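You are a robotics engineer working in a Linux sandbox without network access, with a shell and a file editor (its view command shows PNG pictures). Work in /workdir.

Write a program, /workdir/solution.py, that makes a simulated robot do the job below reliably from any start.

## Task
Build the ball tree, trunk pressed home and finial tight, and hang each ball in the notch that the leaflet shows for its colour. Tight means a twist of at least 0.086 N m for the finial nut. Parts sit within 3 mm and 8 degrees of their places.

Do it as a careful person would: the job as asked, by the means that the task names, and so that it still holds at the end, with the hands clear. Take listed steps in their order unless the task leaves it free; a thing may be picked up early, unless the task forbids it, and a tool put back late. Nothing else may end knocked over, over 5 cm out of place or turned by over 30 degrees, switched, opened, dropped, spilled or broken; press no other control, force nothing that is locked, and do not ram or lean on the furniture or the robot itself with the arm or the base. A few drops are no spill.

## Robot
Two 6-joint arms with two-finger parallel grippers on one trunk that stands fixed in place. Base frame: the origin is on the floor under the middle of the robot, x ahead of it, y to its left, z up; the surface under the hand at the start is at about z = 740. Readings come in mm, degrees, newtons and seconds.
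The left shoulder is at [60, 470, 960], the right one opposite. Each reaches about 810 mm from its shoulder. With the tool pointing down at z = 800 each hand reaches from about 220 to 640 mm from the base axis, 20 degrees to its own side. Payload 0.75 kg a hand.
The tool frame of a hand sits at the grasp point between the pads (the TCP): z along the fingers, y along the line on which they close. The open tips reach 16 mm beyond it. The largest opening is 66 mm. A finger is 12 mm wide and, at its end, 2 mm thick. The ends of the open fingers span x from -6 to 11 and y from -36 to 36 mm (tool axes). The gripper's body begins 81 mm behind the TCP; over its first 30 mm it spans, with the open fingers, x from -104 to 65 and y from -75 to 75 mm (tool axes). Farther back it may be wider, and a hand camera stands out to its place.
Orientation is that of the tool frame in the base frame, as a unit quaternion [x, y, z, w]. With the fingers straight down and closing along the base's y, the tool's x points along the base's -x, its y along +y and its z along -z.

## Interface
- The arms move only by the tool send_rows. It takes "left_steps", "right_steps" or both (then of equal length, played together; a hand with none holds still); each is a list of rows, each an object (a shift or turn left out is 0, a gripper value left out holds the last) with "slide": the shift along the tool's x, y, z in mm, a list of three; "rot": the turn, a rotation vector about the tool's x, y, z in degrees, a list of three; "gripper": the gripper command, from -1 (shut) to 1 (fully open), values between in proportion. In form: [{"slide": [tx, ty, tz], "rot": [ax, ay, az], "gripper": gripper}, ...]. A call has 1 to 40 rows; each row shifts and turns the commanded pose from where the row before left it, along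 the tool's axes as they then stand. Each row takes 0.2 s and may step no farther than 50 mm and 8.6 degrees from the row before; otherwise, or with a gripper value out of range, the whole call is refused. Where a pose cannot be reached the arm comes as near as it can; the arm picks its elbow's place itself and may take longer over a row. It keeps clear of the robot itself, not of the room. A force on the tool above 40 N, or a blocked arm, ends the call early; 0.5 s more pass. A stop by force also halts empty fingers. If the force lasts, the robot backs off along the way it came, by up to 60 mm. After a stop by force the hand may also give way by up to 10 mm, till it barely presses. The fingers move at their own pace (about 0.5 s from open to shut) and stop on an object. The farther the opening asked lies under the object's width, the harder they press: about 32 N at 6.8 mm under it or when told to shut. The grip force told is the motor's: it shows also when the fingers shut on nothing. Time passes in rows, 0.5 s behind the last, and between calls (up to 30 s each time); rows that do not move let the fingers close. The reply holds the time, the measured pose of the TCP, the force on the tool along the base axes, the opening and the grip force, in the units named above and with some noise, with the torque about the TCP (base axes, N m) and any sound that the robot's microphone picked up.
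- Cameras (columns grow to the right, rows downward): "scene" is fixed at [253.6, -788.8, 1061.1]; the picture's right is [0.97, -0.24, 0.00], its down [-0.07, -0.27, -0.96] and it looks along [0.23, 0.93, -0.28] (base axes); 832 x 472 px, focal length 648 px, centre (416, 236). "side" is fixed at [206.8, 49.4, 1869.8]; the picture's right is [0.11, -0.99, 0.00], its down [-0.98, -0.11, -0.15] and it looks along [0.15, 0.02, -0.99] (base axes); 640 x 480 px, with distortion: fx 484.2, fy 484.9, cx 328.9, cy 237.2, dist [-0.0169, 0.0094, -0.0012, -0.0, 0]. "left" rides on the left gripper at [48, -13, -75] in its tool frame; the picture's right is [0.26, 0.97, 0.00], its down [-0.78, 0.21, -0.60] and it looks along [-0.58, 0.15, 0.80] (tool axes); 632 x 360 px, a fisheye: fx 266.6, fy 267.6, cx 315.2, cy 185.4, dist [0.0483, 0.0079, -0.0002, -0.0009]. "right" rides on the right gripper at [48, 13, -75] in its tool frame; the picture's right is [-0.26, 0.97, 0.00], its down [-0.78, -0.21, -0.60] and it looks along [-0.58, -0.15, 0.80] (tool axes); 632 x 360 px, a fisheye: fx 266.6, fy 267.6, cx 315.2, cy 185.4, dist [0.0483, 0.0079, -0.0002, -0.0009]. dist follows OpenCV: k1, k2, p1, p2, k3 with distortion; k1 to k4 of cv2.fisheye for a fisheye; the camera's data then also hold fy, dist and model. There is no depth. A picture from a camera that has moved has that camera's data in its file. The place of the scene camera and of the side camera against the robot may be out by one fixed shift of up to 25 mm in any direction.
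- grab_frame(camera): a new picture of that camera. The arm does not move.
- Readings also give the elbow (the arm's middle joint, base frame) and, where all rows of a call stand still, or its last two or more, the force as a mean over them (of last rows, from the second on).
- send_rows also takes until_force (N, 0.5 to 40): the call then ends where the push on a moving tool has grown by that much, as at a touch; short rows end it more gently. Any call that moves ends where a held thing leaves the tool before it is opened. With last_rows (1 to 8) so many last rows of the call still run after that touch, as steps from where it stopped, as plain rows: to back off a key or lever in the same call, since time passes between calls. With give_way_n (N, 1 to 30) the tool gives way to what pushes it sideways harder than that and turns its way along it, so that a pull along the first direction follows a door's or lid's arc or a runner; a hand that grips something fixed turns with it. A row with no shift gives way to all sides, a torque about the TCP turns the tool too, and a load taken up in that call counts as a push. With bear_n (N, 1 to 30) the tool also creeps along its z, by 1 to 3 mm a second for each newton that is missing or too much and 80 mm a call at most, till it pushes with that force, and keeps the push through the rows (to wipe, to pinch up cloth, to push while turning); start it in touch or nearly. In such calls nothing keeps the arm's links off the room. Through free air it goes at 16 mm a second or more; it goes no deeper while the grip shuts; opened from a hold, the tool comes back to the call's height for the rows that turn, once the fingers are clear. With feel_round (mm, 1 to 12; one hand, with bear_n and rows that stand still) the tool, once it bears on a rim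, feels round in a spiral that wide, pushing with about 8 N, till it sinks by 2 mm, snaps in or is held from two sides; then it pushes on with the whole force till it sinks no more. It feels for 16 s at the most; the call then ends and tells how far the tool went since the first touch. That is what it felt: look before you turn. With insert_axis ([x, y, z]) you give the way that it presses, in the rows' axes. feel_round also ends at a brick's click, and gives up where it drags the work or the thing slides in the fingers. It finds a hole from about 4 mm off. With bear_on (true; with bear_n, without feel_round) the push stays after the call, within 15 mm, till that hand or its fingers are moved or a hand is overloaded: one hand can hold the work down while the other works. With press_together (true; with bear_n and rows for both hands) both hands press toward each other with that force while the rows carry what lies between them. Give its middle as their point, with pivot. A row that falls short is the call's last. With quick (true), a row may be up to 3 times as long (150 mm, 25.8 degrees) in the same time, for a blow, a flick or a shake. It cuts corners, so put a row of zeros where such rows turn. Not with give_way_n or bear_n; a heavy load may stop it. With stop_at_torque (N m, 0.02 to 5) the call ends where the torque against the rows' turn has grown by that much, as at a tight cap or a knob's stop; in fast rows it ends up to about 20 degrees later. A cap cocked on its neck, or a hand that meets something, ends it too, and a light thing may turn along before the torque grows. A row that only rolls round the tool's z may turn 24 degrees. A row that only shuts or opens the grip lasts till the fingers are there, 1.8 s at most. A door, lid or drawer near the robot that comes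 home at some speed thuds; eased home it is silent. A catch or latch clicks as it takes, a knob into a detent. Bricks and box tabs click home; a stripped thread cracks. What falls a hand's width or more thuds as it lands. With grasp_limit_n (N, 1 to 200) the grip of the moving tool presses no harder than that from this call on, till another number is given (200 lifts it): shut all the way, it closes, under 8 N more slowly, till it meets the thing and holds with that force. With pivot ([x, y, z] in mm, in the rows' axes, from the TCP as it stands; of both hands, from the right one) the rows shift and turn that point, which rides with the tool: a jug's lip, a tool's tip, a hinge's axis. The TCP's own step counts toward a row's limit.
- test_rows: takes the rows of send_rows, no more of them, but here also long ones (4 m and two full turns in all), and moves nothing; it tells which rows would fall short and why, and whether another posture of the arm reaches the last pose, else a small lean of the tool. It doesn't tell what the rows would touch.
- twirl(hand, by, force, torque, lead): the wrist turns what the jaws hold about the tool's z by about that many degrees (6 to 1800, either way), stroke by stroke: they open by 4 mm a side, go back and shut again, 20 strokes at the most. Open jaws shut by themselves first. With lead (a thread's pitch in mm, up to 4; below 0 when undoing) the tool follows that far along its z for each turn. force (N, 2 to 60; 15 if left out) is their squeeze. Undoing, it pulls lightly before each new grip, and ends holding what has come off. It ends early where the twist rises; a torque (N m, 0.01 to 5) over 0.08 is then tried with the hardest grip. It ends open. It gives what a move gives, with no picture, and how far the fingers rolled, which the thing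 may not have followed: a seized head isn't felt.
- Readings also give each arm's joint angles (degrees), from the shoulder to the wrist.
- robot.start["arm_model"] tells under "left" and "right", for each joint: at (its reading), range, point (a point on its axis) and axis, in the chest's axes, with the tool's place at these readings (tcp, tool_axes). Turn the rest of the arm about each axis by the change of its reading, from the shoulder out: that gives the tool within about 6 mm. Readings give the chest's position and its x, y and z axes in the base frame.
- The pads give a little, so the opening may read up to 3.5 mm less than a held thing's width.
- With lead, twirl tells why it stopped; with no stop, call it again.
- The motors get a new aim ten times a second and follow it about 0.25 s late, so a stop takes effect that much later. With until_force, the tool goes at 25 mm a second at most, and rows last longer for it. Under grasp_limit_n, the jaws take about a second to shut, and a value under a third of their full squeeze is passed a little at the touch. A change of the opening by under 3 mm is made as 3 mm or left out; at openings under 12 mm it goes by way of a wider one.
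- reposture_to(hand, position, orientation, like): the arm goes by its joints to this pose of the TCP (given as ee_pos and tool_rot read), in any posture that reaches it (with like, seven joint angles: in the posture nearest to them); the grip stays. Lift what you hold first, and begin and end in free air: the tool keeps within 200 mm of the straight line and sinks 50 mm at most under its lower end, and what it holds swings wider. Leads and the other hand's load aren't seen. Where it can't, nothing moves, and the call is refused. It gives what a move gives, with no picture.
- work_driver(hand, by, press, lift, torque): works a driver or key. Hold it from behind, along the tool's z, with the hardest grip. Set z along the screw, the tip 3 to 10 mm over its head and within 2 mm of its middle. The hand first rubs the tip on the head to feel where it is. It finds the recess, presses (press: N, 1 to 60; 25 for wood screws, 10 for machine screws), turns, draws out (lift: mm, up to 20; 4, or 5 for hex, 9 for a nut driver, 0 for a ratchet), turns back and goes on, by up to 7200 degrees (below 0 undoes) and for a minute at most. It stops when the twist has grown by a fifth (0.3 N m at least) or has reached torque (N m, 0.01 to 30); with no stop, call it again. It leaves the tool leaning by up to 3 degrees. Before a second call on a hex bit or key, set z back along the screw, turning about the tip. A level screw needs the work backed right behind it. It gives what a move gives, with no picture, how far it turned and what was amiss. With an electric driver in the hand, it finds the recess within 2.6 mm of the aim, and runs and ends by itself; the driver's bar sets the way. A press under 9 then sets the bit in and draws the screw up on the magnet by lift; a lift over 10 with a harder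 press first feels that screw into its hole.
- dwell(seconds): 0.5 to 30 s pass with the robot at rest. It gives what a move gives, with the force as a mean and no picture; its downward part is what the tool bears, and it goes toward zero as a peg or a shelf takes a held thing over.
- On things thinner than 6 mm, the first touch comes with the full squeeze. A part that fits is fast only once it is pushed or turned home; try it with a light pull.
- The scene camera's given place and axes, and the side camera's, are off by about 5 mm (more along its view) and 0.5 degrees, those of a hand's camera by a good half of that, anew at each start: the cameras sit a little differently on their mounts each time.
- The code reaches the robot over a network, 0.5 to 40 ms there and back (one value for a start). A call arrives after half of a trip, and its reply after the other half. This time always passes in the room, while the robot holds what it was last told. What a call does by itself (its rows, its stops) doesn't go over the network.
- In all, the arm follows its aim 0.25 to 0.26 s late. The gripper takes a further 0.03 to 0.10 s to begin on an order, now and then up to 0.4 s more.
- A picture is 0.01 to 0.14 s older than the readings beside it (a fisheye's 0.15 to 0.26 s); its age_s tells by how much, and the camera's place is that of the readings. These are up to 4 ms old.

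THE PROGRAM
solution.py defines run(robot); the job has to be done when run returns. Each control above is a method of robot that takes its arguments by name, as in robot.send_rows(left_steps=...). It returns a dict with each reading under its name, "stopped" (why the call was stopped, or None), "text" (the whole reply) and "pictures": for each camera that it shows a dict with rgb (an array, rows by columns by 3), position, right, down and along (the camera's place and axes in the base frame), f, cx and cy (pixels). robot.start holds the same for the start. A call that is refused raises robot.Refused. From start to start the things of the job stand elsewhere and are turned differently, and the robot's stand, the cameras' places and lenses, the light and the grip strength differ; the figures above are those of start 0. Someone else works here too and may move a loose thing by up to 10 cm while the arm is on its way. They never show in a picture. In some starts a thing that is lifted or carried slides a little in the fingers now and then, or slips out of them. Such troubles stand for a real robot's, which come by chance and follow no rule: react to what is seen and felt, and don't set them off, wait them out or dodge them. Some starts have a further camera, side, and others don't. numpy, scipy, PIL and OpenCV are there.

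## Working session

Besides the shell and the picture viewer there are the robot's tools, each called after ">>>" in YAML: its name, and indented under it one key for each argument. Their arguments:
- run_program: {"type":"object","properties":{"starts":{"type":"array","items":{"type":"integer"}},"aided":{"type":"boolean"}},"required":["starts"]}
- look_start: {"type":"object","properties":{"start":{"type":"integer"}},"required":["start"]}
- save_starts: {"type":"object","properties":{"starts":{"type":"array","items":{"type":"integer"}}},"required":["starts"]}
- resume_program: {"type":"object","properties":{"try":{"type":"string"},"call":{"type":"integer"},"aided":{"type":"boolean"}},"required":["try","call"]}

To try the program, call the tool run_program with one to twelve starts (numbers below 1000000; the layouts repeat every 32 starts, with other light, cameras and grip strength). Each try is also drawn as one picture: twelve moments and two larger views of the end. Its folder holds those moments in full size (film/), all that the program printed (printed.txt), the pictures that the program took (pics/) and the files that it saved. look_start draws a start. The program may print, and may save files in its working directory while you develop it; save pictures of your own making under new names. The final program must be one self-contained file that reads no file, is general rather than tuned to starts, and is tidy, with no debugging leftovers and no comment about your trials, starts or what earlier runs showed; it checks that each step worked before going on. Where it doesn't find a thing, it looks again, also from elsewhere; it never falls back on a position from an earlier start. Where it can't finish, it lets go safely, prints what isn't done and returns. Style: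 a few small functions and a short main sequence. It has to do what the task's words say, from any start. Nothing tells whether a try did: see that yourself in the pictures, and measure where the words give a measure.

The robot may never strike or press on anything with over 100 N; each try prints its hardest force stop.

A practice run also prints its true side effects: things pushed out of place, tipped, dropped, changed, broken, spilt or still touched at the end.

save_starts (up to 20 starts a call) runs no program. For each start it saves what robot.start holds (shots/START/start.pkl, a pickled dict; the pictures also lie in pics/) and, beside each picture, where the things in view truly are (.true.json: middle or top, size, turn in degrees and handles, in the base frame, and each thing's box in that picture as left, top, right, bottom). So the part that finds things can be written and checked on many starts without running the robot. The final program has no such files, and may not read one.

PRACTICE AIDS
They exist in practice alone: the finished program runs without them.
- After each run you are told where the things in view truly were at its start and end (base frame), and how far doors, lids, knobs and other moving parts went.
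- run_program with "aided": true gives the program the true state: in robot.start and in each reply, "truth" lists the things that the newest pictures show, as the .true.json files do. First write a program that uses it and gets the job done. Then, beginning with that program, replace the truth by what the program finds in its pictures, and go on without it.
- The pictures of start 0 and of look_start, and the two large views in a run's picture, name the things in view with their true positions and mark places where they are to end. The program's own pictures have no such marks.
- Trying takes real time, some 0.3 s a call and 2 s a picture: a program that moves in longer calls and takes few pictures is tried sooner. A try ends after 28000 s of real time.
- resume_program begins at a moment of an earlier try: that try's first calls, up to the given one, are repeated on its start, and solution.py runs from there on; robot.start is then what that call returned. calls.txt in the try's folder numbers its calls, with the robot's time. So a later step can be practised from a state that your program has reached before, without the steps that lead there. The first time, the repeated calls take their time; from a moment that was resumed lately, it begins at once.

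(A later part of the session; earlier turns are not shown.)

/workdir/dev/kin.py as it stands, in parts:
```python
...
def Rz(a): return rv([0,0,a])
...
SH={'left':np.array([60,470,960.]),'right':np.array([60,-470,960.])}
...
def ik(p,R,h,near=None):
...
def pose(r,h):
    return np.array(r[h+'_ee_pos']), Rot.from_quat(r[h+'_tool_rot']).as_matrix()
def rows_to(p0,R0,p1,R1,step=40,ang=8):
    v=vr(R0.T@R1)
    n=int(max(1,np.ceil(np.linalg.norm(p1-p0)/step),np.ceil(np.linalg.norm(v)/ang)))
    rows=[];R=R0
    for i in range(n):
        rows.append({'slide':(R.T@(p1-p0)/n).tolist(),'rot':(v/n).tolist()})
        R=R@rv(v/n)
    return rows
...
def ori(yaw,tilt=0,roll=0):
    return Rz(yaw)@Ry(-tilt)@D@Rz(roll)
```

>>> run_program:
  starts: [0]
  aided: true

```text
start 0: the program ran to its end; ended at 93 s after 113 calls; force stops 0; side effects: none; picture: runs/005_start0/film.png
truly, at the start (base frame, mm): tree base middle [445.0, 133.0, 754.0], turned 52.0 degrees; notched arm middle [550.0, 317.0, 747.0], turned -4.0 degrees; green bead middle [358.0, 599.0, 756.0], turned 0.0 degrees; red ball middle [347.0, -317.0, 759.0], turned -9.0 degrees; red ball middle [592.0, -234.0, 782.0], turned 126.0 degrees; cream ball middle [530.0, 30.0, 758.0], turned 6.0 degrees; cream ball middle [318.0, -234.0, 757.0], turned -145.0 degrees; notched arm middle [493.0, 376.0, 747.0], turned 0.0 degrees; green bead middle [443.0, 467.0, 756.0], turned 140.0 degrees; blue ball middle [443.0, -19.0, 782.0], turned -77.0 degrees; blue ball middle [606.0, 5.0, 782.0], turned 157.0 degrees; yellow ball middle [722.0, 119.0, 782.0], turned -9.0 degrees; yellow ball middle [643.0, -120.0, 782.0], turned -139.0 degrees; tree trunk middle [582.0, 536.0, 856.0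], turned -104.0 degrees; finial nut middle [337.0, 286.0, 753.0], turned -167.0 degrees; ball board middle [463.0, -112.0, 750.0], turned -92.0 degrees
truly, at the end (base frame, mm): tree base middle [445.0, 133.0, 754.0], turned 52.0 degrees; notched arm middle [550.0, 317.0, 747.0], turned -4.0 degrees; green bead middle [358.0, 599.0, 756.0], turned 0.0 degrees; red ball middle [347.0, -317.0, 759.0], turned -9.0 degrees; red ball middle [592.0, -234.0, 782.0], turned 126.0 degrees; cream ball middle [530.0, 30.0, 758.0], turned 6.0 degrees; cream ball middle [318.0, -234.0, 757.0], turned -145.0 degrees; notched arm middle [493.0, 376.0, 747.0], turned 0.0 degrees; green bead middle [443.0, 467.0, 756.0], turned 140.0 degrees; blue ball middle [443.0, -19.0, 782.0], turned -77.0 degrees; blue ball middle [606.0, 5.0, 782.0], turned 157.0 degrees; yellow ball middle [722.0, 119.0, 782.0], turned -9.0 degrees; yellow ball middle [643.0, -120.0, 782.0], turned -139.0 degrees; tree trunk middle [582.0, 536.0, 856.0], turned -104.0 degrees; finial nut middle [337.0, 286.0, 753.0], turned -167.0 degrees; ball board middle [463.0, -112.0, 750.0], turned -92.0 degrees
9] None [-0.3, -0.1, 0.6]
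j5 3.0 qc [-31.4  18.1  96.8   0.   65.  -28.4] e [-0.07  0.58  0.26  1.2  -0.34 -0.97] dp [ 0.6  3.1 -5. ] None [-0.1, -0.3, 1.4]
j5 4.0 qc [-31.4  18.1  96.8   0.   65.  -27.4] e [-0.07  0.58  0.26  1.2  -0.24 -0.87] dp [ 0.5  3.2 -5.1] None [0.0, 0.0, 0.6]
j5 5.0 qc [-31.4  18.1  96.8   0.   65.  -26.4] e [-0.07  0.58  0.26  1.2  -0.24 -0.87] dp [ 0.5  3.4 -5.1] None [0.2, -0.6, -0.5]
j5 6.0 qc [-31.4  18.1  96.8   0.   65.  -25.4] e [-0.07  0.58  0.26  1.3  -0.24 -1.17] dp [ 0.6  3.7 -5.2] None [-0.8, 0.1, 0.8]
j5 7.0 qc [-31.4  18.1  96.8   0.   65.  -24.4] e [-0.07  0.58  0.26  1.2  -0.24 -0.77] dp [ 0.3  3.4 -5.2] None [0.3, -0.6, 0.1]
j5 6.0 qc [-31.4  18.1  96.8   0.   65.  -25.4] e [-0.07  0.58  0.26  1.3  -0.14 -0.27] dp [ 0.1  3.9 -5.5] None [-0.1, -0.6, 0.5]
j5 5.0 qc [-31.4  18.1  96.8   0.   65.  -26.4] e [-0.07  0.58  0.26  1.3  -0.24 -0.27] dp [ 0.3  3.7 -5.5] None [1.9, 0.2, 0.8]
j5 4.0 qc [-31.4  18.1  96.8   0.   65.  -27.4] e [-0.07  0.58  0.36  1.4  -0.34 -0.57] dp [ 0.9  3.9 -5.5] None [-0.8, 0.7, -0.7]
j5 3.0 qc [-31.4  18.1  96.8   0.   65.  -28.4] e [-0.07  0.58  0.36  1.3  -0.34 -0.17] dp [ 0.7  3.5 -5.5] None [2.4, -0.8, -0.3]
j5 2.0 qc [-31.4  18.1  96.8   0.   65.  -29.4] e [-0.07  0.58  0.36  1.1  -0.44 -0.27] dp [ 0.6  2.9 -5.4] None [-0.1, -0.2, 0.6]
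j5 1.0 qc [-31.4  18.1  96.8   0.   65.  -30.4] e [-0.07  0.58  0.36  1.3  -0.34 -0.17] dp [ 0.8  3.7 -5.5] None [-0.5, 0.7, 0.4]
j5 0.0 qc [-31.4  18.1  96.8   0.   65.  -31.4] e [-0.07  0.58  0.36  1.1  -0.34 -0.37] dp [ 0.5  3.4 -5.6] None [-0.7, -0.9, 0.3]
j5 -1.0 qc [-31.4  18.1  96.8   0.   65.  -32.4] e [-0.07  0.58  0.36  1.3  -0.34 -0.27] dp [ 0.6  4.  -5.6] None [-0.9, 0.5, 0.6]
j5 -2.0 qc [-31.4  18.1  96.8   0.   65.  -33.4] e [-0.07  0.58  0.36  1.3  -0.24 -0.37] dp [ 0.4  4.1 -5.6] None [-0.8, 0.4, 0.5]
j5 -3.0 qc [-31.4  18.1  96.8   0.   65.  -34.4] e [-0.07  0.58  0.36  1.2  -0.24  0.13] dp [ 0.1  3.6 -5.8] None [-2.6, 1.0, 0.3]
j5 0.0 qc [-31.4  18.1  96.8   0.   65.  -31.4] e [-0.07  0.58  0.36  1.2  -0.14 -0.97] dp [-0.   4.  -5.7] None [-2.0, 1.0, -0.6]
hold qc [-31.4  18.1  96.8   0.   65.  -31.4] e [-0.07  0.58  0.26  1.3  -0.14 -0.87] dp [ 0.1  3.9 -5.7] None [-3.2, 1.4, -0.2]
hold qc [-31.4  18.1  96.8   0.   65.  -31.4] e [-0.07  0.68  0.26  1.3  -0.14 -0.87] dp [ 0.2  3.9 -5.7] None [-1.7, 1.1, 0.2]
hold qc [-31.4  18.1  96.8   0.   65.  -31.4] e [-0.07  0.68  0.26  1.3  -0.14 -0.87] dp [ 0.3  3.9 -5.7] None [-0.7, 0.1, 0.8]
```

```bash
cd /workdir; cat $(ls -d runs/* | tail -1)/printed.txt | sed 's/qc \[[^]]*\]//; s/None.*//' | tr -s ' '
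```

```text
 e [-0.03 -0.33 0.87 0.5 -0.13 -0.13] dp [-3.8 1.5 -2.2] 
 e [-0.17 -0.02 1.16 1. -0.04 -0.57] dp [-4.5 5. -5. ] 
j0 0.4 e [-0.57 0.18 0.96 1.1 -0.04 -0.67] dp [-5. 2. -5.1] 
j0 0.8 e [-0.57 0.18 0.86 1. -0.14 -0.67] dp [-4.5 1.9 -5.2] 
j0 1.2 e [-0.47 0.18 0.86 1.1 -0.34 -0.57] dp [-3.5 2.2 -5.1] 
j0 1.6 e [-0.57 0.28 0.76 1.2 -0.24 -0.57] dp [-3.4 1.8 -5.5] 
j0 2.0 e [-0.47 0.28 0.76 1.2 -0.34 -0.57] dp [-2.8 2.3 -5.5] 
j0 2.4 e [-0.47 0.28 0.76 1.2 -0.24 -0.57] dp [-2.9 2.1 -5.6] 
j0 2.8 e [-0.37 0.38 0.66 1. -0.24 -0.37] dp [-3. 2.6 -5.6] 
j0 2.4 e [ 0.03 0.28 0.76 1.1 -0.34 -0.57] dp [-1.1 4.9 -5.6] 
j0 2.0 e [ 0.33 0.28 0.66 1.1 -0.14 -0.57] dp [-0.4 7.5 -5.5] 
j0 1.6 e [ 0.33 0.28 0.66 1.1 -0.14 -0.57] dp [-0.1 7.4 -5.1] 
j0 1.2 e [ 0.23 0.28 0.66 1.2 -0.14 -0.57] dp [-0.5 6.5 -5.2] 
j0 0.8 e [ 0.33 0.28 0.66 1.2 -0.34 -0.57] dp [ 0.8 7.3 -5.2] 
j0 0.4 e [ 0.33 0.38 0.66 1.1 -0.24 -0.57] dp [ 0.5 7.2 -5.4] 
j0 0.0 e [ 0.33 0.38 0.66 1.2 -0.34 -0.67] dp [ 0.6 6.9 -5.5] 
j0 -0.4 e [ 0.33 0.38 0.66 1.1 -0.14 -0.67] dp [ 0. 6.9 -5.4] 
j0 -0.8 e [ 0.23 0.38 0.66 1.2 -0.24 -0.77] dp [ 0.1 6.6 -5.3] 
j0 -1.2 e [ 0.33 0.38 0.66 1.2 -0.34 -0.57] dp [ 1.1 7. -5.4] 
j0 0.0 e [-0.27 0.38 0.66 1. -0.24 -0.47] dp [-1.9 2.5 -5.6] 
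j1 0.4 e [-0.27 0.08 0.56 1.2 -0.24 -0.57] dp [-1.1 3. -3.4] 
j1 0.8 e [-0.27 0.28 0.56 1.2 -0.04 -0.57] dp [-2. 3.3 -4.4] 
j1 1.2 e [-0.27 0.08 0.56 1.2 -0.44 -0.57] dp [-0.3 2.2 -2.6] 
j1 1.6 e [-0.27 0.08 0.56 1.3 -0.44 -0.57] dp [-0.4 2.4 -3.1] 
j1 2.0 e [-0.27 0.08 0.56 1.3 -0.34 -0.87] dp [-0.7 2.7 -2.8] 
j1 2.4 e [-0.27 0.08 0.46 1.3 -0.24 -0.87] dp [-0.7 2.8 -3. ] 
j1 2.8 e [-0.27 0.08 0.46 1.3 -0.14 -0.87] dp [-1. 3. -2.8] 
j1 2.4 e [-0.27 0.48 0.46 1.2 0.06 -0.77] dp [-1.9 3.4 -5.7] 
j1 2.0 e [-0.27 0.88 0.46 1.2 -0.04 -0.67] dp [-1.9 3.5 -8.4] 
j1 1.6 e [-0.27 1.28 0.36 1.2 0.16 -0.67] dp [ -2.6 4. -11.1] 
j1 1.2 e [-0.27 1.48 0.36 1.4 0.06 -0.67] dp [ -2.3 4.6 -12.5] 
j1 0.8 e [-0.27 1.58 0.36 1.2 -0.04 -0.57] dp [ -2.4 3.9 -13.1] 
j1 0.4 e [-0.27 1.58 0.36 1. -0.04 -0.47] dp [ -2.2 3.5 -13.2] 
j1 0.0 e [-0.17 1.68 0.36 1.2 0.16 -0.47] dp [ -2.7 4.1 -13.9] 
j1 -0.4 e [-0.17 1.28 0.36 1.2 -0.14 -0.47] dp [ -1.1 3.2 -11.2] 
j1 -0.8 e [-0.17 1.58 0.36 1.2 0.06 -0.47] dp [ -2.4 4.2 -13.1] 
j1 -1.2 e [-0.17 1.48 0.36 1.1 -0.04 -0.37] dp [ -1.8 4. -12.2] 
j1 0.0 e [-0.17 0.28 0.36 1.1 -0.34 -0.47] dp [ 0.4 2.4 -3.1] 
j2 0.6 e [-0.17 0.28 0.26 1.1 -0.34 -0.47] dp [ 0.9 2.1 -2.5] 
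j2 1.2 e [-0.17 0.28 0.16 1.1 -0.34 -0.47] dp [ 1.3 1.7 -2.1] 
j2 1.8 e [-0.17 0.28 0.06 1.1 -0.34 -0.57] dp [ 1.8 1.7 -1.9] 
j2 2.4 e [-0.17 0.28 0.16 1.1 -0.34 -0.57] dp [ 1.5 1.9 -2.2] 
j2 3.0 e [-0.17 0.28 0.16 1.2 -0.24 -0.57] dp [ 1.1 2.1 -2.2] 
j2 3.6 e [-0.17 0.28 0.06 1.2 -0.24 -0.57] dp [ 1.7 2.1 -2.1] 
j2 4.2 e [-0.17 0.28 0.06 1.2 -0.24 -0.57] dp [ 1.8 1.9 -1.9] 
j2 3.6 e [-0.17 0.28 0.66 1.1 -0.24 -0.47] dp [-1.7 3.7 -4.5] 
j2 3.0 e [-0.17 0.28 0.86 1.1 -0.14 -0.47] dp [-3.2 4.8 -5.7] 
j2 2.4 e [-0.17 0.28 0.96 1.1 -0.14 -0.47] dp [-3.1 5.1 -5.9] 
j2 1.8 e [-0.17 0.28 0.96 1.1 -0.04 -0.47] dp [-3.3 5.1 -5.9] 
j2 1.2 e [-0.17 0.28 0.76 1.1 0.06 -0.47] dp [-2.9 4.8 -5.5] 
j2 0.6 e [-0.17 0.28 0.86 1.1 0.06 -0.47] dp [-3.5 5.3 -5.9] 
j2 0.0 e [-0.17 0.28 0.76 1.1 0.16 -0.47] dp [-3.1 4.9 -5.5] 
j2 -0.6 e [-0.17 0.28 0.66 1.1 0.26 -0.47] dp [-2.9 4.9 -5.2] 
j2 -1.2 e [-0.17 0.28 0.96 1.1 0.06 -0.47] dp [-3.5 5.4 -6.7] 
j2 -1.8 e [-0.17 0.38 0.86 1.1 0.06 -0.47] dp [-3. 5.1 -6.5] 
j2 0.0 e [-0.17 0.38 -0.04 1.2 -0.24 -0.47] dp [ 2.2 1.8 -1.7] 
j3 1.0 e [-0.17 0.38 -0.04 0.9 -0.14 -0.47] dp [ 1.1 1.3 -2.4] 
j3 2.0 e [-0.17 0.38 0.06 0.9 -0.14 -0.67] dp [ 0.9 1.8 -2.9] 
j3 3.0 e [-0.17 0.48 0.06 1.1 -0.04 -0.57] dp [ 1. 2.6 -3.2] 
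j3 4.0 e [-0.17 0.48 0.06 0.9 -0.04 -0.57] dp [ 0.3 1.8 -3.3] 
j3 5.0 e [-0.17 0.48 0.06 0.7 -0.04 -0.57] dp [ 0. 1.6 -3.4] 
j3 6.0 e [-0.07 0.48 0.06 1.2 -0.14 -0.57] dp [ 1.4 2.4 -3.2] 
j3 7.0 e [-0.07 0.48 0.06 0.9 -0.14 -0.57] dp [ 0.5 1.5 -3.5] 
j3 6.0 e [-0.07 0.48 0.06 1.1 0.06 -0.57] dp [ 0.7 2.8 -3.3] 
j3 5.0 e [-0.07 0.48 0.06 1.4 -0.14 -0.57] dp [ 1.6 3.3 -3.3] 
j3 4.0 e [-0.07 0.48 0.16 1.4 -0.14 -0.57] dp [ 1.3 3.1 -3.3] 
j3 3.0 e [-0.07 0.48 0.16 1.5 0.06 -0.57] dp [ 1.3 3.9 -3.6] 
j3 2.0 e [-0.07 0.48 0.16 1.2 0.06 -0.67] dp [ 0.6 3.2 -4.1] 
j3 1.0 e [-0.07 0.48 0.16 1.5 -0.04 -0.57] dp [ 1.2 3.9 -3.7] 
j3 0.0 e [-0.07 0.48 0.16 1.1 -0.14 -0.57] dp [ 0.6 2.9 -3.9] 
j3 -1.0 e [-0.07 0.48 0.16 1.5 -0.44 -0.57] dp [ 2.1 3.3 -4. ] 
j3 -2.0 e [-0.07 0.48 0.16 1.4 -0.34 -0.57] dp [ 1.6 3.5 -4.3] 
j3 -3.0 e [-0.07 0.48 0.16 1.6 -0.24 -0.57] dp [ 1.9 4.2 -4.3] 
j3 0.0 e [-0.07 0.48 0.16 1. -0.04 -0.57] dp [ 0.2 2.9 -4.2] 
j4 1.0 e [-0.07 0.48 0.26 1.1 -0.54 -0.57] dp [ 1.6 2.3 -4.4] 
j4 2.0 e [-0.07 0.48 0.26 1.1 -0.44 -0.67] dp [ 1. 2.7 -4.6] 
j4 3.0 e [-0.07 0.48 0.26 1.1 -0.44 -0.67] dp [ 1.5 2.6 -4.6] 
j4 4.0 e [-0.07 0.48 0.26 1.2 -0.54 -0.67] dp [ 1.9 2.6 -4.6] 
j4 5.0 e [-0.07 0.48 0.26 1.2 -0.34 -0.67] dp [ 1.4 3. -4.5] 
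j4 6.0 e [-0.07 0.48 0.26 1.2 -0.24 -0.67] dp [ 1. 3.4 -4.5] 
j4 7.0 e [-0.07 0.48 0.26 1.2 -0.14 -0.67] dp [ 0.6 3.8 -4.2] 
j4 6.0 e [-0.07 0.48 0.26 1.2 0.06 -0.67] dp [ 0. 4.1 -4.5] 
j4 5.0 e [-0.07 0.48 0.26 1.2 -0.04 -0.67] dp [ 0.2 3.8 -4.5] 
j4 4.0 e [-0.07 0.58 0.26 1.2 -0.24 -0.67] dp [ 0.9 3.6 -4.6] 
j4 3.0 e [-0.07 0.58 0.26 1.2 -0.24 -0.67] dp [ 0.8 3.6 -4.9] 
j4 2.0 e [-0.07 0.58 0.26 1.2 -0.04 -0.67] dp [-0. 3.8 -4.8] 
j4 1.0 e [-0.07 0.58 0.26 1.2 -0.14 -0.57] dp [ 0.4 3.6 -4.8] 
j4 0.0 e [-0.07 0.58 0.26 1.2 -0.14 -0.57] dp [ 0.2 3.8 -4.9] 
j4 -1.0 e [-0.07 0.58 0.26 1.2 0.06 -0.57] dp [-0.4 4. -4.9] 
j4 -2.0 e [-0.07 0.58 0.26 1.2 -0.04 -0.57] dp [-0.2 3.6 -5.2] 
j4 -3.0 e [-0.07 0.58 0.26 1.2 0.16 -0.57] dp [-0.8 4.1 -5.2] 
j4 0.0 e [-0.07 0.58 0.26 1.3 -0.04 -0.57] dp [-0.1 4.1 -4.9] 
j5 1.0 e [-0.07 0.58 0.26 1.2 -0.44 -0.87] dp [ 1.1 3.1 -4.9] 
j5 2.0 e [-0.07 0.58 0.26 1.4 -0.44 -1.27] dp [ 1.4 3.5 -4.9] 
j5 3.0 e [-0.07 0.58 0.26 1.2 -0.34 -0.97] dp [ 0.6 3.1 -5. ] 
j5 4.0 e [-0.07 0.58 0.26 1.2 -0.24 -0.87] dp [ 0.5 3.2 -5.1] 
j5 5.0 e [-0.07 0.58 0.26 1.2 -0.24 -0.87] dp [ 0.5 3.4 -5.1] 
j5 6.0 e [-0.07 0.58 0.26 1.3 -0.24 -1.17] dp [ 0.6 3.7 -5.2] 
j5 7.0 e [-0.07 0.58 0.26 1.2 -0.24 -0.77] dp [ 0.3 3.4 -5.2] 
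j5 6.0 e [-0.07 0.58 0.26 1.3 -0.14 -0.27] dp [ 0.1 3.9 -5.5] 
j5 5.0 e [-0.07 0.58 0.26 1.3 -0.24 -0.27] dp [ 0.3 3.7 -5.5] 
j5 4.0 e [-0.07 0.58 0.36 1.4 -0.34 -0.57] dp [ 0.9 3.9 -5.5] 
j5 3.0 e [-0.07 0.58 0.36 1.3 -0.34 -0.17] dp [ 0.7 3.5 -5.5] 
j5 2.0 e [-0.07 0.58 0.36 1.1 -0.44 -0.27] dp [ 0.6 2.9 -5.4] 
j5 1.0 e [-0.07 0.58 0.36 1.3 -0.34 -0.17] dp [ 0.8 3.7 -5.5] 
j5 0.0 e [-0.07 0.58 0.36 1.1 -0.34 -0.37] dp [ 0.5 3.4 -5.6] 
j5 -1.0 e [-0.07 0.58 0.36 1.3 -0.34 -0.27] dp [ 0.6 4. -5.6] 
j5 -2.0 e [-0.07 0.58 0.36 1.3 -0.24 -0.37] dp [ 0.4 4.1 -5.6] 
j5 -3.0 e [-0.07 0.58 0.36 1.2 -0.24 0.13] dp [ 0.1 3.6 -5.8] 
j5 0.0 e [-0.07 0.58 0.36 1.2 -0.14 -0.97] dp [-0. 4. -5.7] 
hold e [-0.07 0.58 0.26 1.3 -0.14 -0.87] dp [ 0.1 3.9 -5.7] 
hold e [-0.07 0.68 0.26 1.3 -0.14 -0.87] dp [ 0.2 3.9 -5.7] 
hold e [-0.07 0.68 0.26 1.3 -0.14 -0.87] dp [ 0.3 3.9 -5.7] 
```

```bash
cd /workdir; cat >> dev/kin.py <<'E'
CAMP={'left':np.array([48,-13,-75.]),'right':np.array([48,13,-75.])}
def aim(h,target,R,d,v=(-.42,0,.9)):
    v=np.array(v,float); v[1]=-CAMP[h][1]/90; v/=np.linalg.norm(v)
    return np.array(target,float)-R@(CAMP[h]+v*d)
class Ex:
    def __init__(s,robot):
        s.robot=robot; s.r=robot.start; s.cmd={h:pose(s.r,h) for h in SH}; s.log=[]
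    def go(s,h,p,R,step=40,hold=1,grip=None,**k):
        p=np.array(p,float)
        if ik(p,R,h) is None: print('unreach',p); return False
        rows=rows_to(*s.cmd[h],p,R,step)+[{} for _ in range(hold)]
        if grip is not None: rows[0]['gripper']=grip
        s.r=s.robot.send_rows(**{h+'_steps':rows},**k); s.cmd[h]=(p,R)
        if s.r['stopped']: print('stopped',s.r['stopped'])
        s.log.append(dict(s.r,cmd=dict(s.cmd),hand=h,tag='go'))
        return True
    def look(s,c,tag=''):
        g=s.robot.grab_frame(camera=c)
        s.log.append(dict(s.r,cmd=dict(s.cmd),pic=g['pictures'][c],cam=c,tag=tag,truth=g.get('truth')))
    def save(s):
        import pickle; pickle.dump(s.log,open('log.pkl','wb'))
E
cat > solution.py <<'E'
import sys; sys.path.insert(0,'/workdir/dev')
from kin import *
def run(robot):
    x=Ex(robot); T={}
    for t in robot.start['truth']: T.setdefault(t['name'],[]).append(np.array(t['centre']))
    b=T['ball board'][0]; rng=np.random.default_rng(1)
    h='right'
    for yaw,tilt,roll,d in [(45,0,0,260),(45,0,30,260),(45,0,70,260),(45,0,110,260),(45,0,150,260),(45,0,110,260),(45,0,30,260),(45,0,-30,260),(45,0,-80,260),(45,0,-130,260),(45,0,-30,260),
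        (45,20,0,260),(45,40,0,260),(45,20,0,260),(45,-15,0,260),(0,25,0,260),(-30,25,0,260),(0,25,0,260),(90,25,0,260),(130,25,0,260),(90,25,0,260),(45,0,0,330),(45,0,0,220),(45,0,0,260)]:
        R=ori(yaw,tilt,roll)
        if x.go(h,aim(h,b,R,d),R): x.look(h,'board')
    x.go(h,[300,-400,1000],ori(20))
    h='left'
    x.go(h,[330,560,1020],ori(0))
    t=T['tree trunk'][0]
    for tag,yaw,tilt,tg,d in [('trunk',0,40,t+[0,0,20],240),('trunk',0,60,t+[0,0,90],150),('trunk',0,60,t+[0,0,10],150),('trunk',0,50,t+[0,0,-60],170),('trunk',0,30,t+[0,0,100],150),('trunk',0,-10,t+[0,0,100],135)]:
        R=ori(yaw,tilt)
        if x.go(h,aim(h,tg,R,d),R): x.look(h,tag)
    x.go(h,[358,599,1000],ori(0))
    for tag,yaw,tilt,tg,d in [('bead',0,-20,[358,599,765],135),('bead',0,25,[358,599,765],135),('arm',-90,20,[493,376,750],230),('arm',-90,20,[420,376,750],140),('arm',-90,0,[493,376,750],140),('arm',-90,-20,[493,376,750],140),
        ('nut',-90,20,[337,286,753],140),('nut',-130,20,[337,286,753],140),('nut',-170,15,[337,286,753],140),('base',-50,-20,[445,133,768],140),('ball',-77,40,[443,-19,790],140),('ball',-50,40,[443,-19,790],140)]:
        R=ori(yaw,tilt); p=aim(h,tg,R,d)
        x.go(h,p+[0,0,40],R)
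        if x.go(h,p,R): x.look(h,tag)
    x.save()
E
```

```text
(no output)
```

>>> run_program:
  starts: [0]
  aided: true

```text
start 0: the program ran to its end; ended at 96 s after 95 calls; force stops 2, the hardest at 57 N; side effects: none; picture: runs/006_start0/film.png
truly, at the start (base frame, mm): tree base middle [445.0, 133.0, 754.0], turned 52.0 degrees; notched arm middle [550.0, 317.0, 747.0], turned -4.0 degrees; green bead middle [358.0, 599.0, 756.0], turned 0.0 degrees; red ball middle [347.0, -317.0, 759.0], turned -9.0 degrees; red ball middle [592.0, -234.0, 782.0], turned 126.0 degrees; cream ball middle [530.0, 30.0, 758.0], turned 6.0 degrees; cream ball middle [318.0, -234.0, 757.0], turned -145.0 degrees; notched arm middle [493.0, 376.0, 747.0], turned 0.0 degrees; green bead middle [443.0, 467.0, 756.0], turned 140.0 degrees; blue ball middle [443.0, -19.0, 782.0], turned -77.0 degrees; blue ball middle [606.0, 5.0, 782.0], turned 157.0 degrees; yellow ball middle [722.0, 119.0, 782.0], turned -9.0 degrees; yellow ball middle [643.0, -120.0, 782.0], turned -139.0 degrees; tree trunk middle [582.0, 536.0, 856.0], turned -104.0 degrees; finial nut middle [337.0, 286.0, 753.0], turned -167.0 degrees; ball board middle [463.0, -112.0, 750.0], turned -92.0 degrees
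truly, at the end (base frame, mm): tree base middle [445.0, 133.0, 754.0], turned 52.0 degrees; notched arm middle [550.0, 317.0, 747.0], turned -4.0 degrees; green bead middle [363.0, 594.0, 756.0], turned 13.0 degrees; red ball middle [347.0, -317.0, 759.0], turned -9.0 degrees; red ball middle [592.0, -234.0, 782.0], turned 126.0 degrees; cream ball middle [530.0, 30.0, 758.0], turned 6.0 degrees; cream ball middle [318.0, -234.0, 757.0], turned -145.0 degrees; notched arm middle [493.0, 376.0, 747.0], turned 0.0 degrees; green bead middle [443.0, 467.0, 756.0], turned 140.0 degrees; blue ball middle [443.0, -19.0, 782.0], turned -77.0 degrees; blue ball middle [606.0, 5.0, 782.0], turned 157.0 degrees; yellow ball middle [722.0, 119.0, 782.0], turned -9.0 degrees; yellow ball middle [643.0, -120.0, 782.0], turned -139.0 degrees; tree trunk middle [582.0, 536.0, 856.0], turned -104.0 degrees; finial nut middle [337.0, 286.0, 753.0], turned -167.0 degrees; ball board middle [463.0, -112.0, 750.0], turned -92.0 degrees
unreach [502.32542854 -59.58670754 908.15469148]
unreach [ 581.63230986  529.57044238 1002.83649005]
stopped stopped in row 5 (left hand): the force on the tool passed its limit at 49 N (the readings are from after the stop); the commanded pose is now the measured one
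stopped stopped in row 2 (left hand): the force on the tool passed its limit at 57 N (the readings are from after the stop); the commanded pose is now the measured one
```

```bash
cd /workdir; cat > dev/mont.py <<'E'
import cv2,numpy as np,pickle,glob
def load(n): return pickle.load(open(glob.glob('/workdir/runs/%03d_*/log.pkl'%n)[0],'rb'))
def mont(ims,cols,name='/workdir/v/a.png',scale=1,labels=None,rgb=True):
    out=[]
    for i,im in enumerate(ims):
        im=np.ascontiguousarray(im[...,::-1] if rgb else im)
        if scale!=1: im=cv2.resize(im,None,fx=scale,fy=scale,interpolation=cv2.INTER_AREA if scale<1 else cv2.INTER_CUBIC)
        else: im=im.copy()
        cv2.putText(im,str(labels[i] if labels else i),(3,14),0,.5,(0,255,255),1)
        out.append(im)
    H=max(o.shape[0] for o in out); W=max(o.shape[1] for o in out)
    out=[cv2.copyMakeBorder(o,0,H-o.shape[0],0,W-o.shape[1],0) for o in out]
    while len(out)%cols: out.append(np.zeros_like(out[0]))
    cv2.imwrite(name,np.vstack([np.hstack(out[i:i+cols]) for i in range(0,len(out),cols)]))
E
cd dev; python3 - <<'E'
from mont import *
L=[l for l in load(6) if 'pic' in l]
B=[l for l in L if l['tag']!='board']
print([l['tag'] for l in B])
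mont([l['pic']['rgb'][:,90:540] for l in B],4,scale=.95)
E
```

```text
['trunk', 'trunk', 'trunk', 'trunk', 'trunk', 'bead', 'bead', 'arm', 'arm', 'arm', 'arm', 'nut', 'nut', 'nut', 'base', 'ball', 'ball']
```

View /workdir/v/a.png

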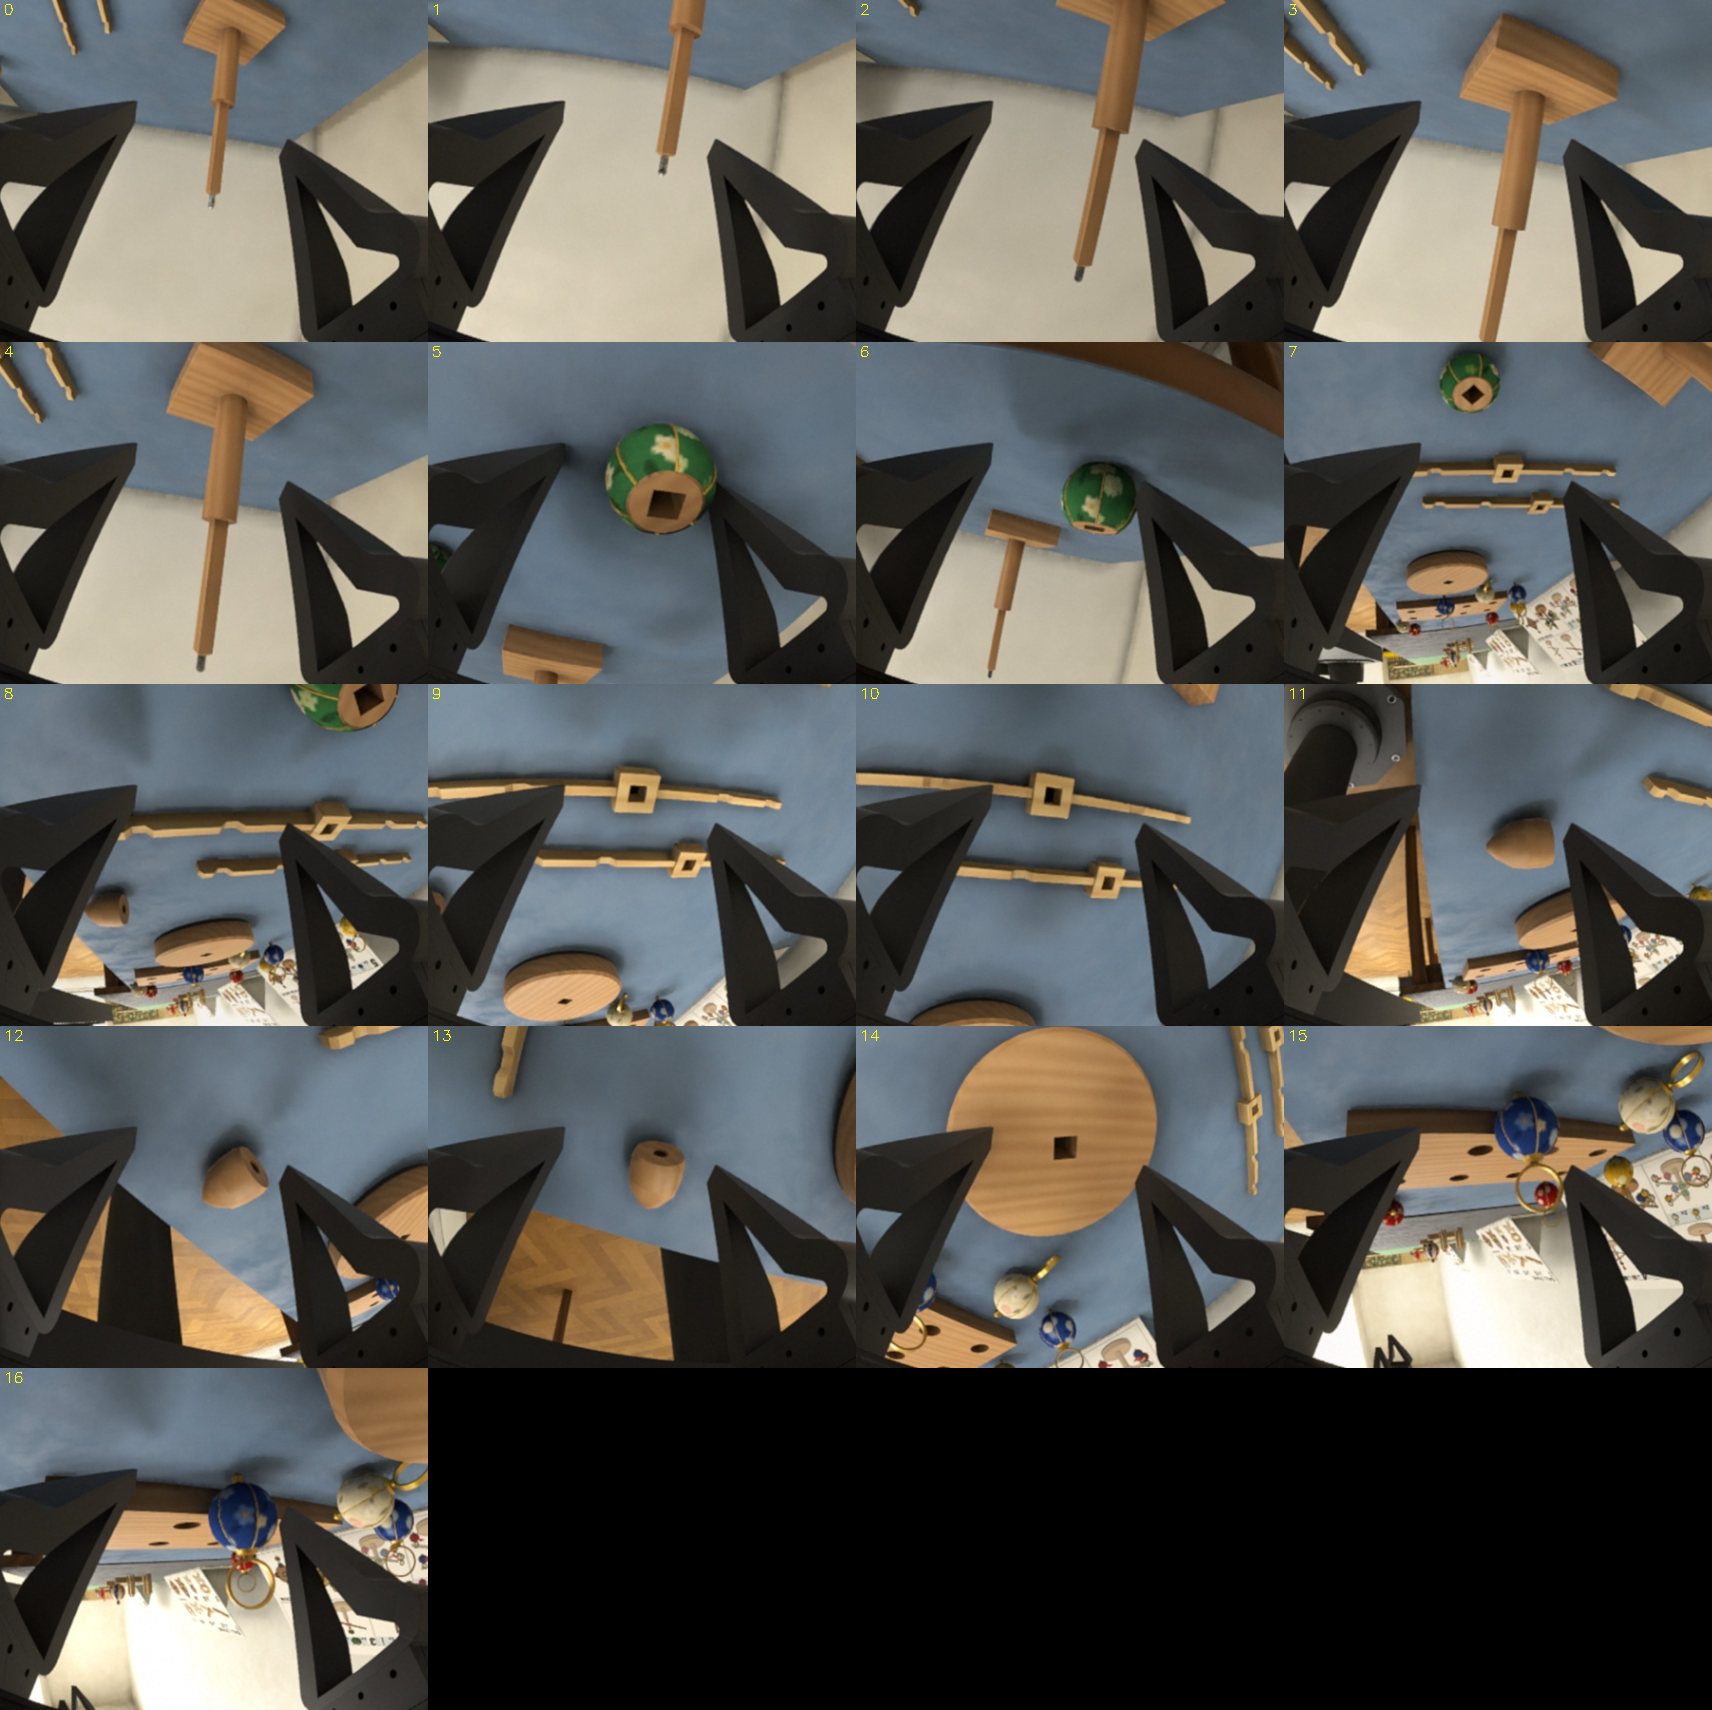

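```bash
cd /workdir/dev; cat > cam.py <<'E'
import numpy as np,cv2
from kin import *
class Cam:
    def __init__(s,p):
        s.rgb=p['rgb']; s.p=np.array(p['position'],float)
        u,_,v=np.linalg.svd(np.array([p['right'],p['down'],p['along']]).T); s.R=u@v
        s.f=np.array([p['f'],p.get('fy',p['f'])]); s.c=np.array([p['cx'],p['cy']]); s.k=np.array(p.get('dist',np.zeros(5))); s.fish=p.get('model')=='fisheye'
    def px(s,X):
        x,y,z=np.moveaxis(X,-1,0); k=s.k
        if s.fish:
            r=np.hypot(x,y)+1e-9; t=np.arctan2(r,z); t2=t*t
            g=t*(1+t2*(k[0]+t2*(k[1]+t2*(k[2]+t2*k[3]))))/r
            u,v=x*g,y*g
        else:
            x,y=x/z,y/z; r2=x*x+y*y; g=1+r2*(k[0]+r2*(k[1]+r2*k[4]))
            u=x*g+2*k[2]*x*y+k[3]*(r2+2*x*x); v=y*g+k[2]*(r2+2*y*y)+2*k[3]*x*y
        return np.stack([u,v],-1)*s.f+s.c
    def proj(s,X): return s.px((np.asarray(X,float)-s.p)@s.R)
    def rayc(s,uv):
        m=(np.asarray(uv,float)-s.c)/s.f; k=s.k
        if s.fish:
            d=np.linalg.norm(m,axis=-1,keepdims=True)+1e-9; t=d.copy()
            for _ in range(8): t2=t*t; t=d/(1+t2*(k[0]+t2*(k[1]+t2*(k[2]+t2*k[3]))))
            return np.concatenate([m/d*np.sin(t),np.cos(t)],-1)
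        X=np.concatenate([m,np.ones_like(m[...,:1])],-1)
        for _ in range(5): X[...,:2]+=m-(s.px(X)-s.c)/s.f
        return X/np.linalg.norm(X,axis=-1,keepdims=True)
    def ray(s,uv): return s.rayc(uv)@s.R.T
    def onz(s,uv,z):
        d=s.ray(uv); return s.p+d*((z-s.p[2])/d[...,2:])
E
cat > a1.py <<'E'
from mont import *; from cam import *
L=[l for l in load(6) if l.get('tag')=='board']
ims=[]
for l in L:
    c=Cam(l['pic']); 
    X,Y=np.meshgrid(np.arange(-190,190,1.),np.arange(110,-110,-1.))
    P=np.stack([X,Y,0*X],-1)@Rz(-2).T+[463,-112,760]
    uv=c.proj(P).astype(np.float32)
    im=cv2.remap(c.rgb,uv[...,0],uv[...,1],1)
    cv2.rectangle(im,(190-135,110-66),(190+135,110+66),(255,0,0),1)
    ims.append(im)
mont(ims,5,scale=.85)
E
python3 a1.py
```

```text
(no output)
```

View /workdir/v/a.png

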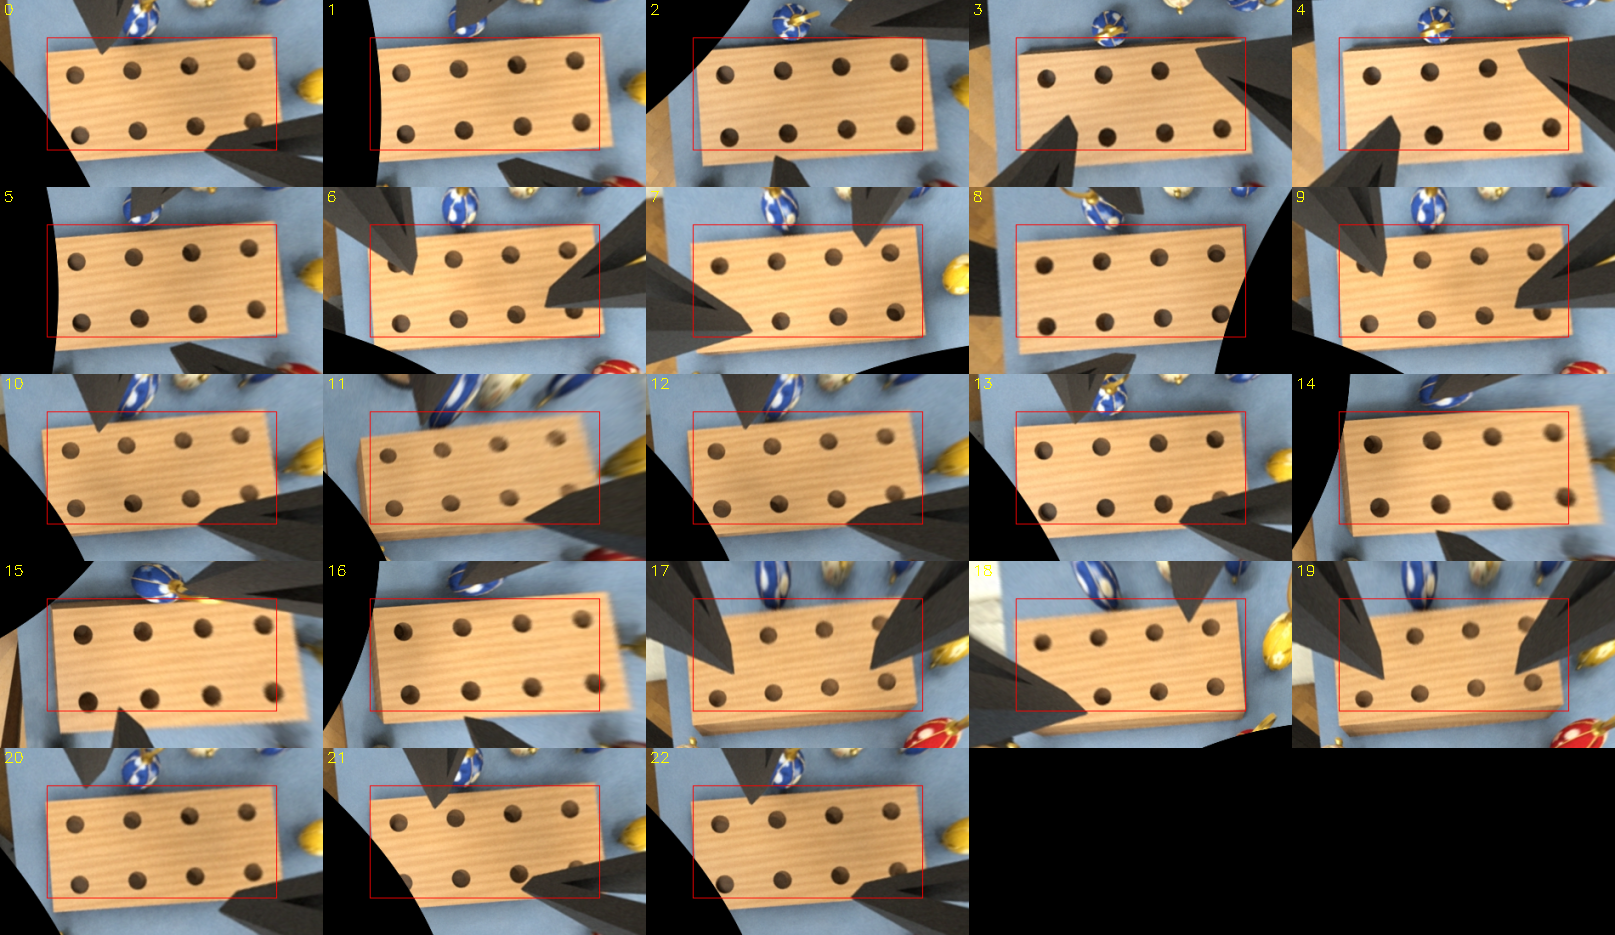

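```bash
cd /workdir/dev; cat > a2.py <<'E'
from mont import *; from cam import *
from scipy.optimize import least_squares
from scipy.ndimage import map_coordinates
import sys
def board_obs(l,bc,yaw):
    c=Cam(l['pic']); Rb=Rz(yaw+90)
    X,Y=np.meshgrid(np.arange(-190,190,.5),np.arange(-110,110,.5))
    P=np.stack([X,Y,0*X],-1)@Rb.T+bc
    uv=c.proj(P).astype(np.float32)
    im=cv2.remap(c.rgb,uv[...,0],uv[...,1],1).astype(np.float32)
    r=im[...,0]; bg=cv2.medianBlur(r.astype(np.uint8),91).astype(float)
    m=((r<.72*bg)&(im[...,0]>im[...,2])).astype(np.uint8)
    n,lab,st,ce=cv2.connectedComponentsWithStats(m)
    out=[]
    for i in range(1,n):
        if 1000<st[i,4]<2100 and 34<st[i,2]<56 and 34<st[i,3]<56 and st[i,4]>.72*st[i,2]*st[i,3]:
            x,y=ce[i]*.5-[190,110]
            ix=np.round((x-5)/67+1.5); iy=np.sign(y+4)
            if 0<=ix<4 and abs(y)<65: out.append((ix-1.5,iy,*c.proj(Rb@[x,y,0]+bc)))
    return c,np.array(out),Rb
if __name__=='__main__':
    L=[l for l in load(6) if l.get('tag')=='board']
    bc=np.array([463,-112,760.]); O=[board_obs(l,bc,-92) for l in L]
    def camerr(l,c,x):
        p,R=pose(l,'right'); E=rv(x[3:]); return p+E@(c.p-p)+x[:3],E@c.R
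    def res(x):
        out=[]
        for i,(c,o,Rb) in enumerate(O):
            P=np.c_[o[:,0]*x[0],o[:,1]*35,0*o[:,0]]@Rb.T+bc
            p,R=camerr(L[i],c,x[1+6*i:7+6*i]); out.append((c.px((P-p)@R)-o[:,2:]).ravel())
        return np.concatenate(out)
    s=least_squares(res,np.r_[67,np.zeros(6*len(L))]); print(s.x[0],np.sqrt(np.mean(s.fun**2)))
    np.set_printoptions(suppress=True,precision=1,linewidth=200)
    for i,l in enumerate(L): print(i,len(O[i][1]),jq(l,'right'),s.x[1+6*i:4+6*i],s.x[4+6*i:7+6*i])
    # joint offset model
    def pred(x,l,c,mode):
        q=jq(l,'right'); p0,R0=pose(l,'right'); q=ik(p0,R0,'right',q)
        cp=R0.T@(c.p-p0); cR=R0.T@c.R
        dq=x[:6].copy()
        if mode>=1:
            e=ik(*l['cmd']['right'],'right',q)-q
            Rr=Rz(q[0]); 
            r2=np.sin(np.radians(q[1]+11))*.3; r3=np.sin(np.radians(q[1]+q[2]))*.3; p,R=fk(q,'right'); r5=(Rr.T@R)[0,2]*.2
            dq[1]+=x[15]*(r2+r3*.7+r5*.2); dq[2]+=x[16]*(r3+r5*.3); dq[4]+=x[17]*r5*np.cos(np.radians(q[3])); dq[3]+=x[18]*(Rr.T@R)[1,2]*np.sin(np.radians(q[1]+q[2]))
        if mode>=2:
            dq+=x[19:25]*l['dir']
        p,R=fk(q+dq,'right')
        return p+R@(cp+x[6:9])+x[12:15],R@rv(x[9:12])@cR
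    prev=None
    for l in L:
        q=jq(l,'right'); l['dir']=np.clip((q-prev)/2,-1,1) if prev is not None else np.zeros(6); prev=q
    for mode in range(3):
        def res2(x):
            out=[]
            for i,(c,o,Rb) in enumerate(O):
                P=np.c_[o[:,0]*s.x[0],o[:,1]*35,0*o[:,0]]@Rb.T+bc
                p,R=pred(x,L[i],c,mode); out.append((c.px((P-p)@R)-o[:,2:]).ravel())
            return np.concatenate(out+[x[:6]/10,x[6:9]/10,x[9:12],x[12:15],x[15:]/10])
        t=least_squares(res2,np.zeros(25)); np.set_printoptions(precision=2); print(mode,np.sqrt(np.mean(t.fun**2)),t.x)
E
python3 a2.py
```

```text
66.134400694032 0.14495399196468214
0 7 [44.  27.3 80.2 -0.2 73.  -0.6] [-0.9  6.2 -6. ] [ 2.1  0.1 -4.5]
1 8 [47.1 31.4 73.3 -0.1 75.4 32. ] [-0.5  3.6 -6. ] [ 2.1  0.6 -4. ]
2 8 [48.2 41.4 55.6  0.  83.1 72.9] [-0.3  1.8 -6.5] [ 2.3  0.3 -4.1]
3 6 [ 46.9  59.2  21.4   0.   99.2 111.2] [ 0.   1.6 -0.4] [ 3.1 -0.7 -3.7]
4 6 [ 46.9  59.1  21.5   0.   99.1 111.2] [-2.4 -0.9 -6.3] [ 2.3  0.1 -3.8]
5 8 [47.  32.9 72.4 -0.1 75.5 32.4] [ 0.8  4.8 -5.5] [ 2.2  0.2 -4.4]
6 6 [ 40.3  28.4  79.7  -0.2  72.7 -34.4] [-1.5  6.8 -6.4] [ 2.2 -0.  -4.5]
7 7 [ 35.4  34.3  68.4   0.   77.5 -89.4] [-4.2  6.  -6. ] [ 1.9 -0.2 -4.6]
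8 8 [  35.4   49.4   40.8    0.    89.7 -139.5] [-5.9  3.1 -4.3] [ 1.6 -0.5 -4.2]
9 6 [ 39.9  28.2  80.   -0.1  72.4 -35.2] [-0.9  7.3 -6.2] [ 2.2 -0.1 -4.1]
10 7 [ 43.5  12.  114.3   1.2  34.2  -2.6] [ 2.9  6.8 -2.9] [ 2.8  0.8 -4.4]
11 5 [ 43.4   9.9 139.1  -8.3  -9.9   6.4] [5.1 6.5 0.4] [ 3.4  1.4 -3.8]
12 7 [ 43.6  11.  115.2   1.1  33.7  -2.1] [ 2.8  6.9 -3.2] [ 3.2  0.7 -4.5]
13 7 [ 44.   52.1  35.   -0.3 108.1  -0.9] [-1.4  5.6 -6.2] [ 1.9 -0.8 -3.8]
14 8 [ 62.6  25.4  97.4 -29.7  49.9  80.3] [ 0.4  3.  -4.6] [ 3.5  1.  -3.6]
15 8 [ 63.7  43.5  63.8 -26.1  76.1 100.5] [ 0.1 -0.4 -6.8] [ 3.3  0.2 -3.1]
16 8 [ 63.   25.3  97.5 -29.9  50.   81.2] [ 1.2  3.3 -4.4] [ 3.5  0.9 -3.9]
17 6 [ 21.9  20.2 104.8  31.2  49.5 -87.5] [ 2.1  6.7 -2.4] [ 1.3  0.6 -5. ]
18 7 [  20.    46.6   57.7   23.6   85.3 -114. ] [-4.6  6.5 -2.9] [ 0.8  0.4 -4.7]
19 6 [ 21.8  21.5 103.7  31.1  49.7 -87.9] [ 2.1  7.3 -2. ] [ 1.2  0.7 -4.8]
20 8 [45.4 18.2 82.6 -0.3 79.   0. ] [-0.3  7.5 -7.9] [ 2.3  0.2 -4.1]
21 6 [43.3 33.1 77.7 -0.2 69.5 -1.6] [-1.   5.5 -5. ] [ 2.1  0.1 -4.4]
22 7 [43.5 28.6 79.6 -0.2 72.2 -1.4] [ 0.3  6.4 -5.2] [ 2.3  0.1 -4.3]
0 1.0132735197237435 [-0.12  0.06 -0.03  1.44 -1.4   3.73 -3.62  0.26  6.08 -0.22  0.05  0.08 -3.45 -2.31  0.87  0.    0.    0.    0.    0.    0.    0.    0.    0.    0.  ]
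1 0.9765324858546452 [-0.13 -0.07 -0.67  1.42 -1.35  3.74 -3.16  0.22  4.14 -0.22 -0.05  0.04 -2.8  -1.43 -0.3   0.48  2.48  0.91  0.18  0.    0.    0.    0.    0.    0.  ]
2 0.9300517593070355 [-0.09  0.02 -0.4   1.42 -1.4   3.72 -3.6   0.68  4.02 -0.11  0.02  0.12 -2.59 -1.64 -0.49  0.09  1.87 -0.29  0.2   0.04  0.01 -0.05 -0.02 -0.06 -0.02]
```

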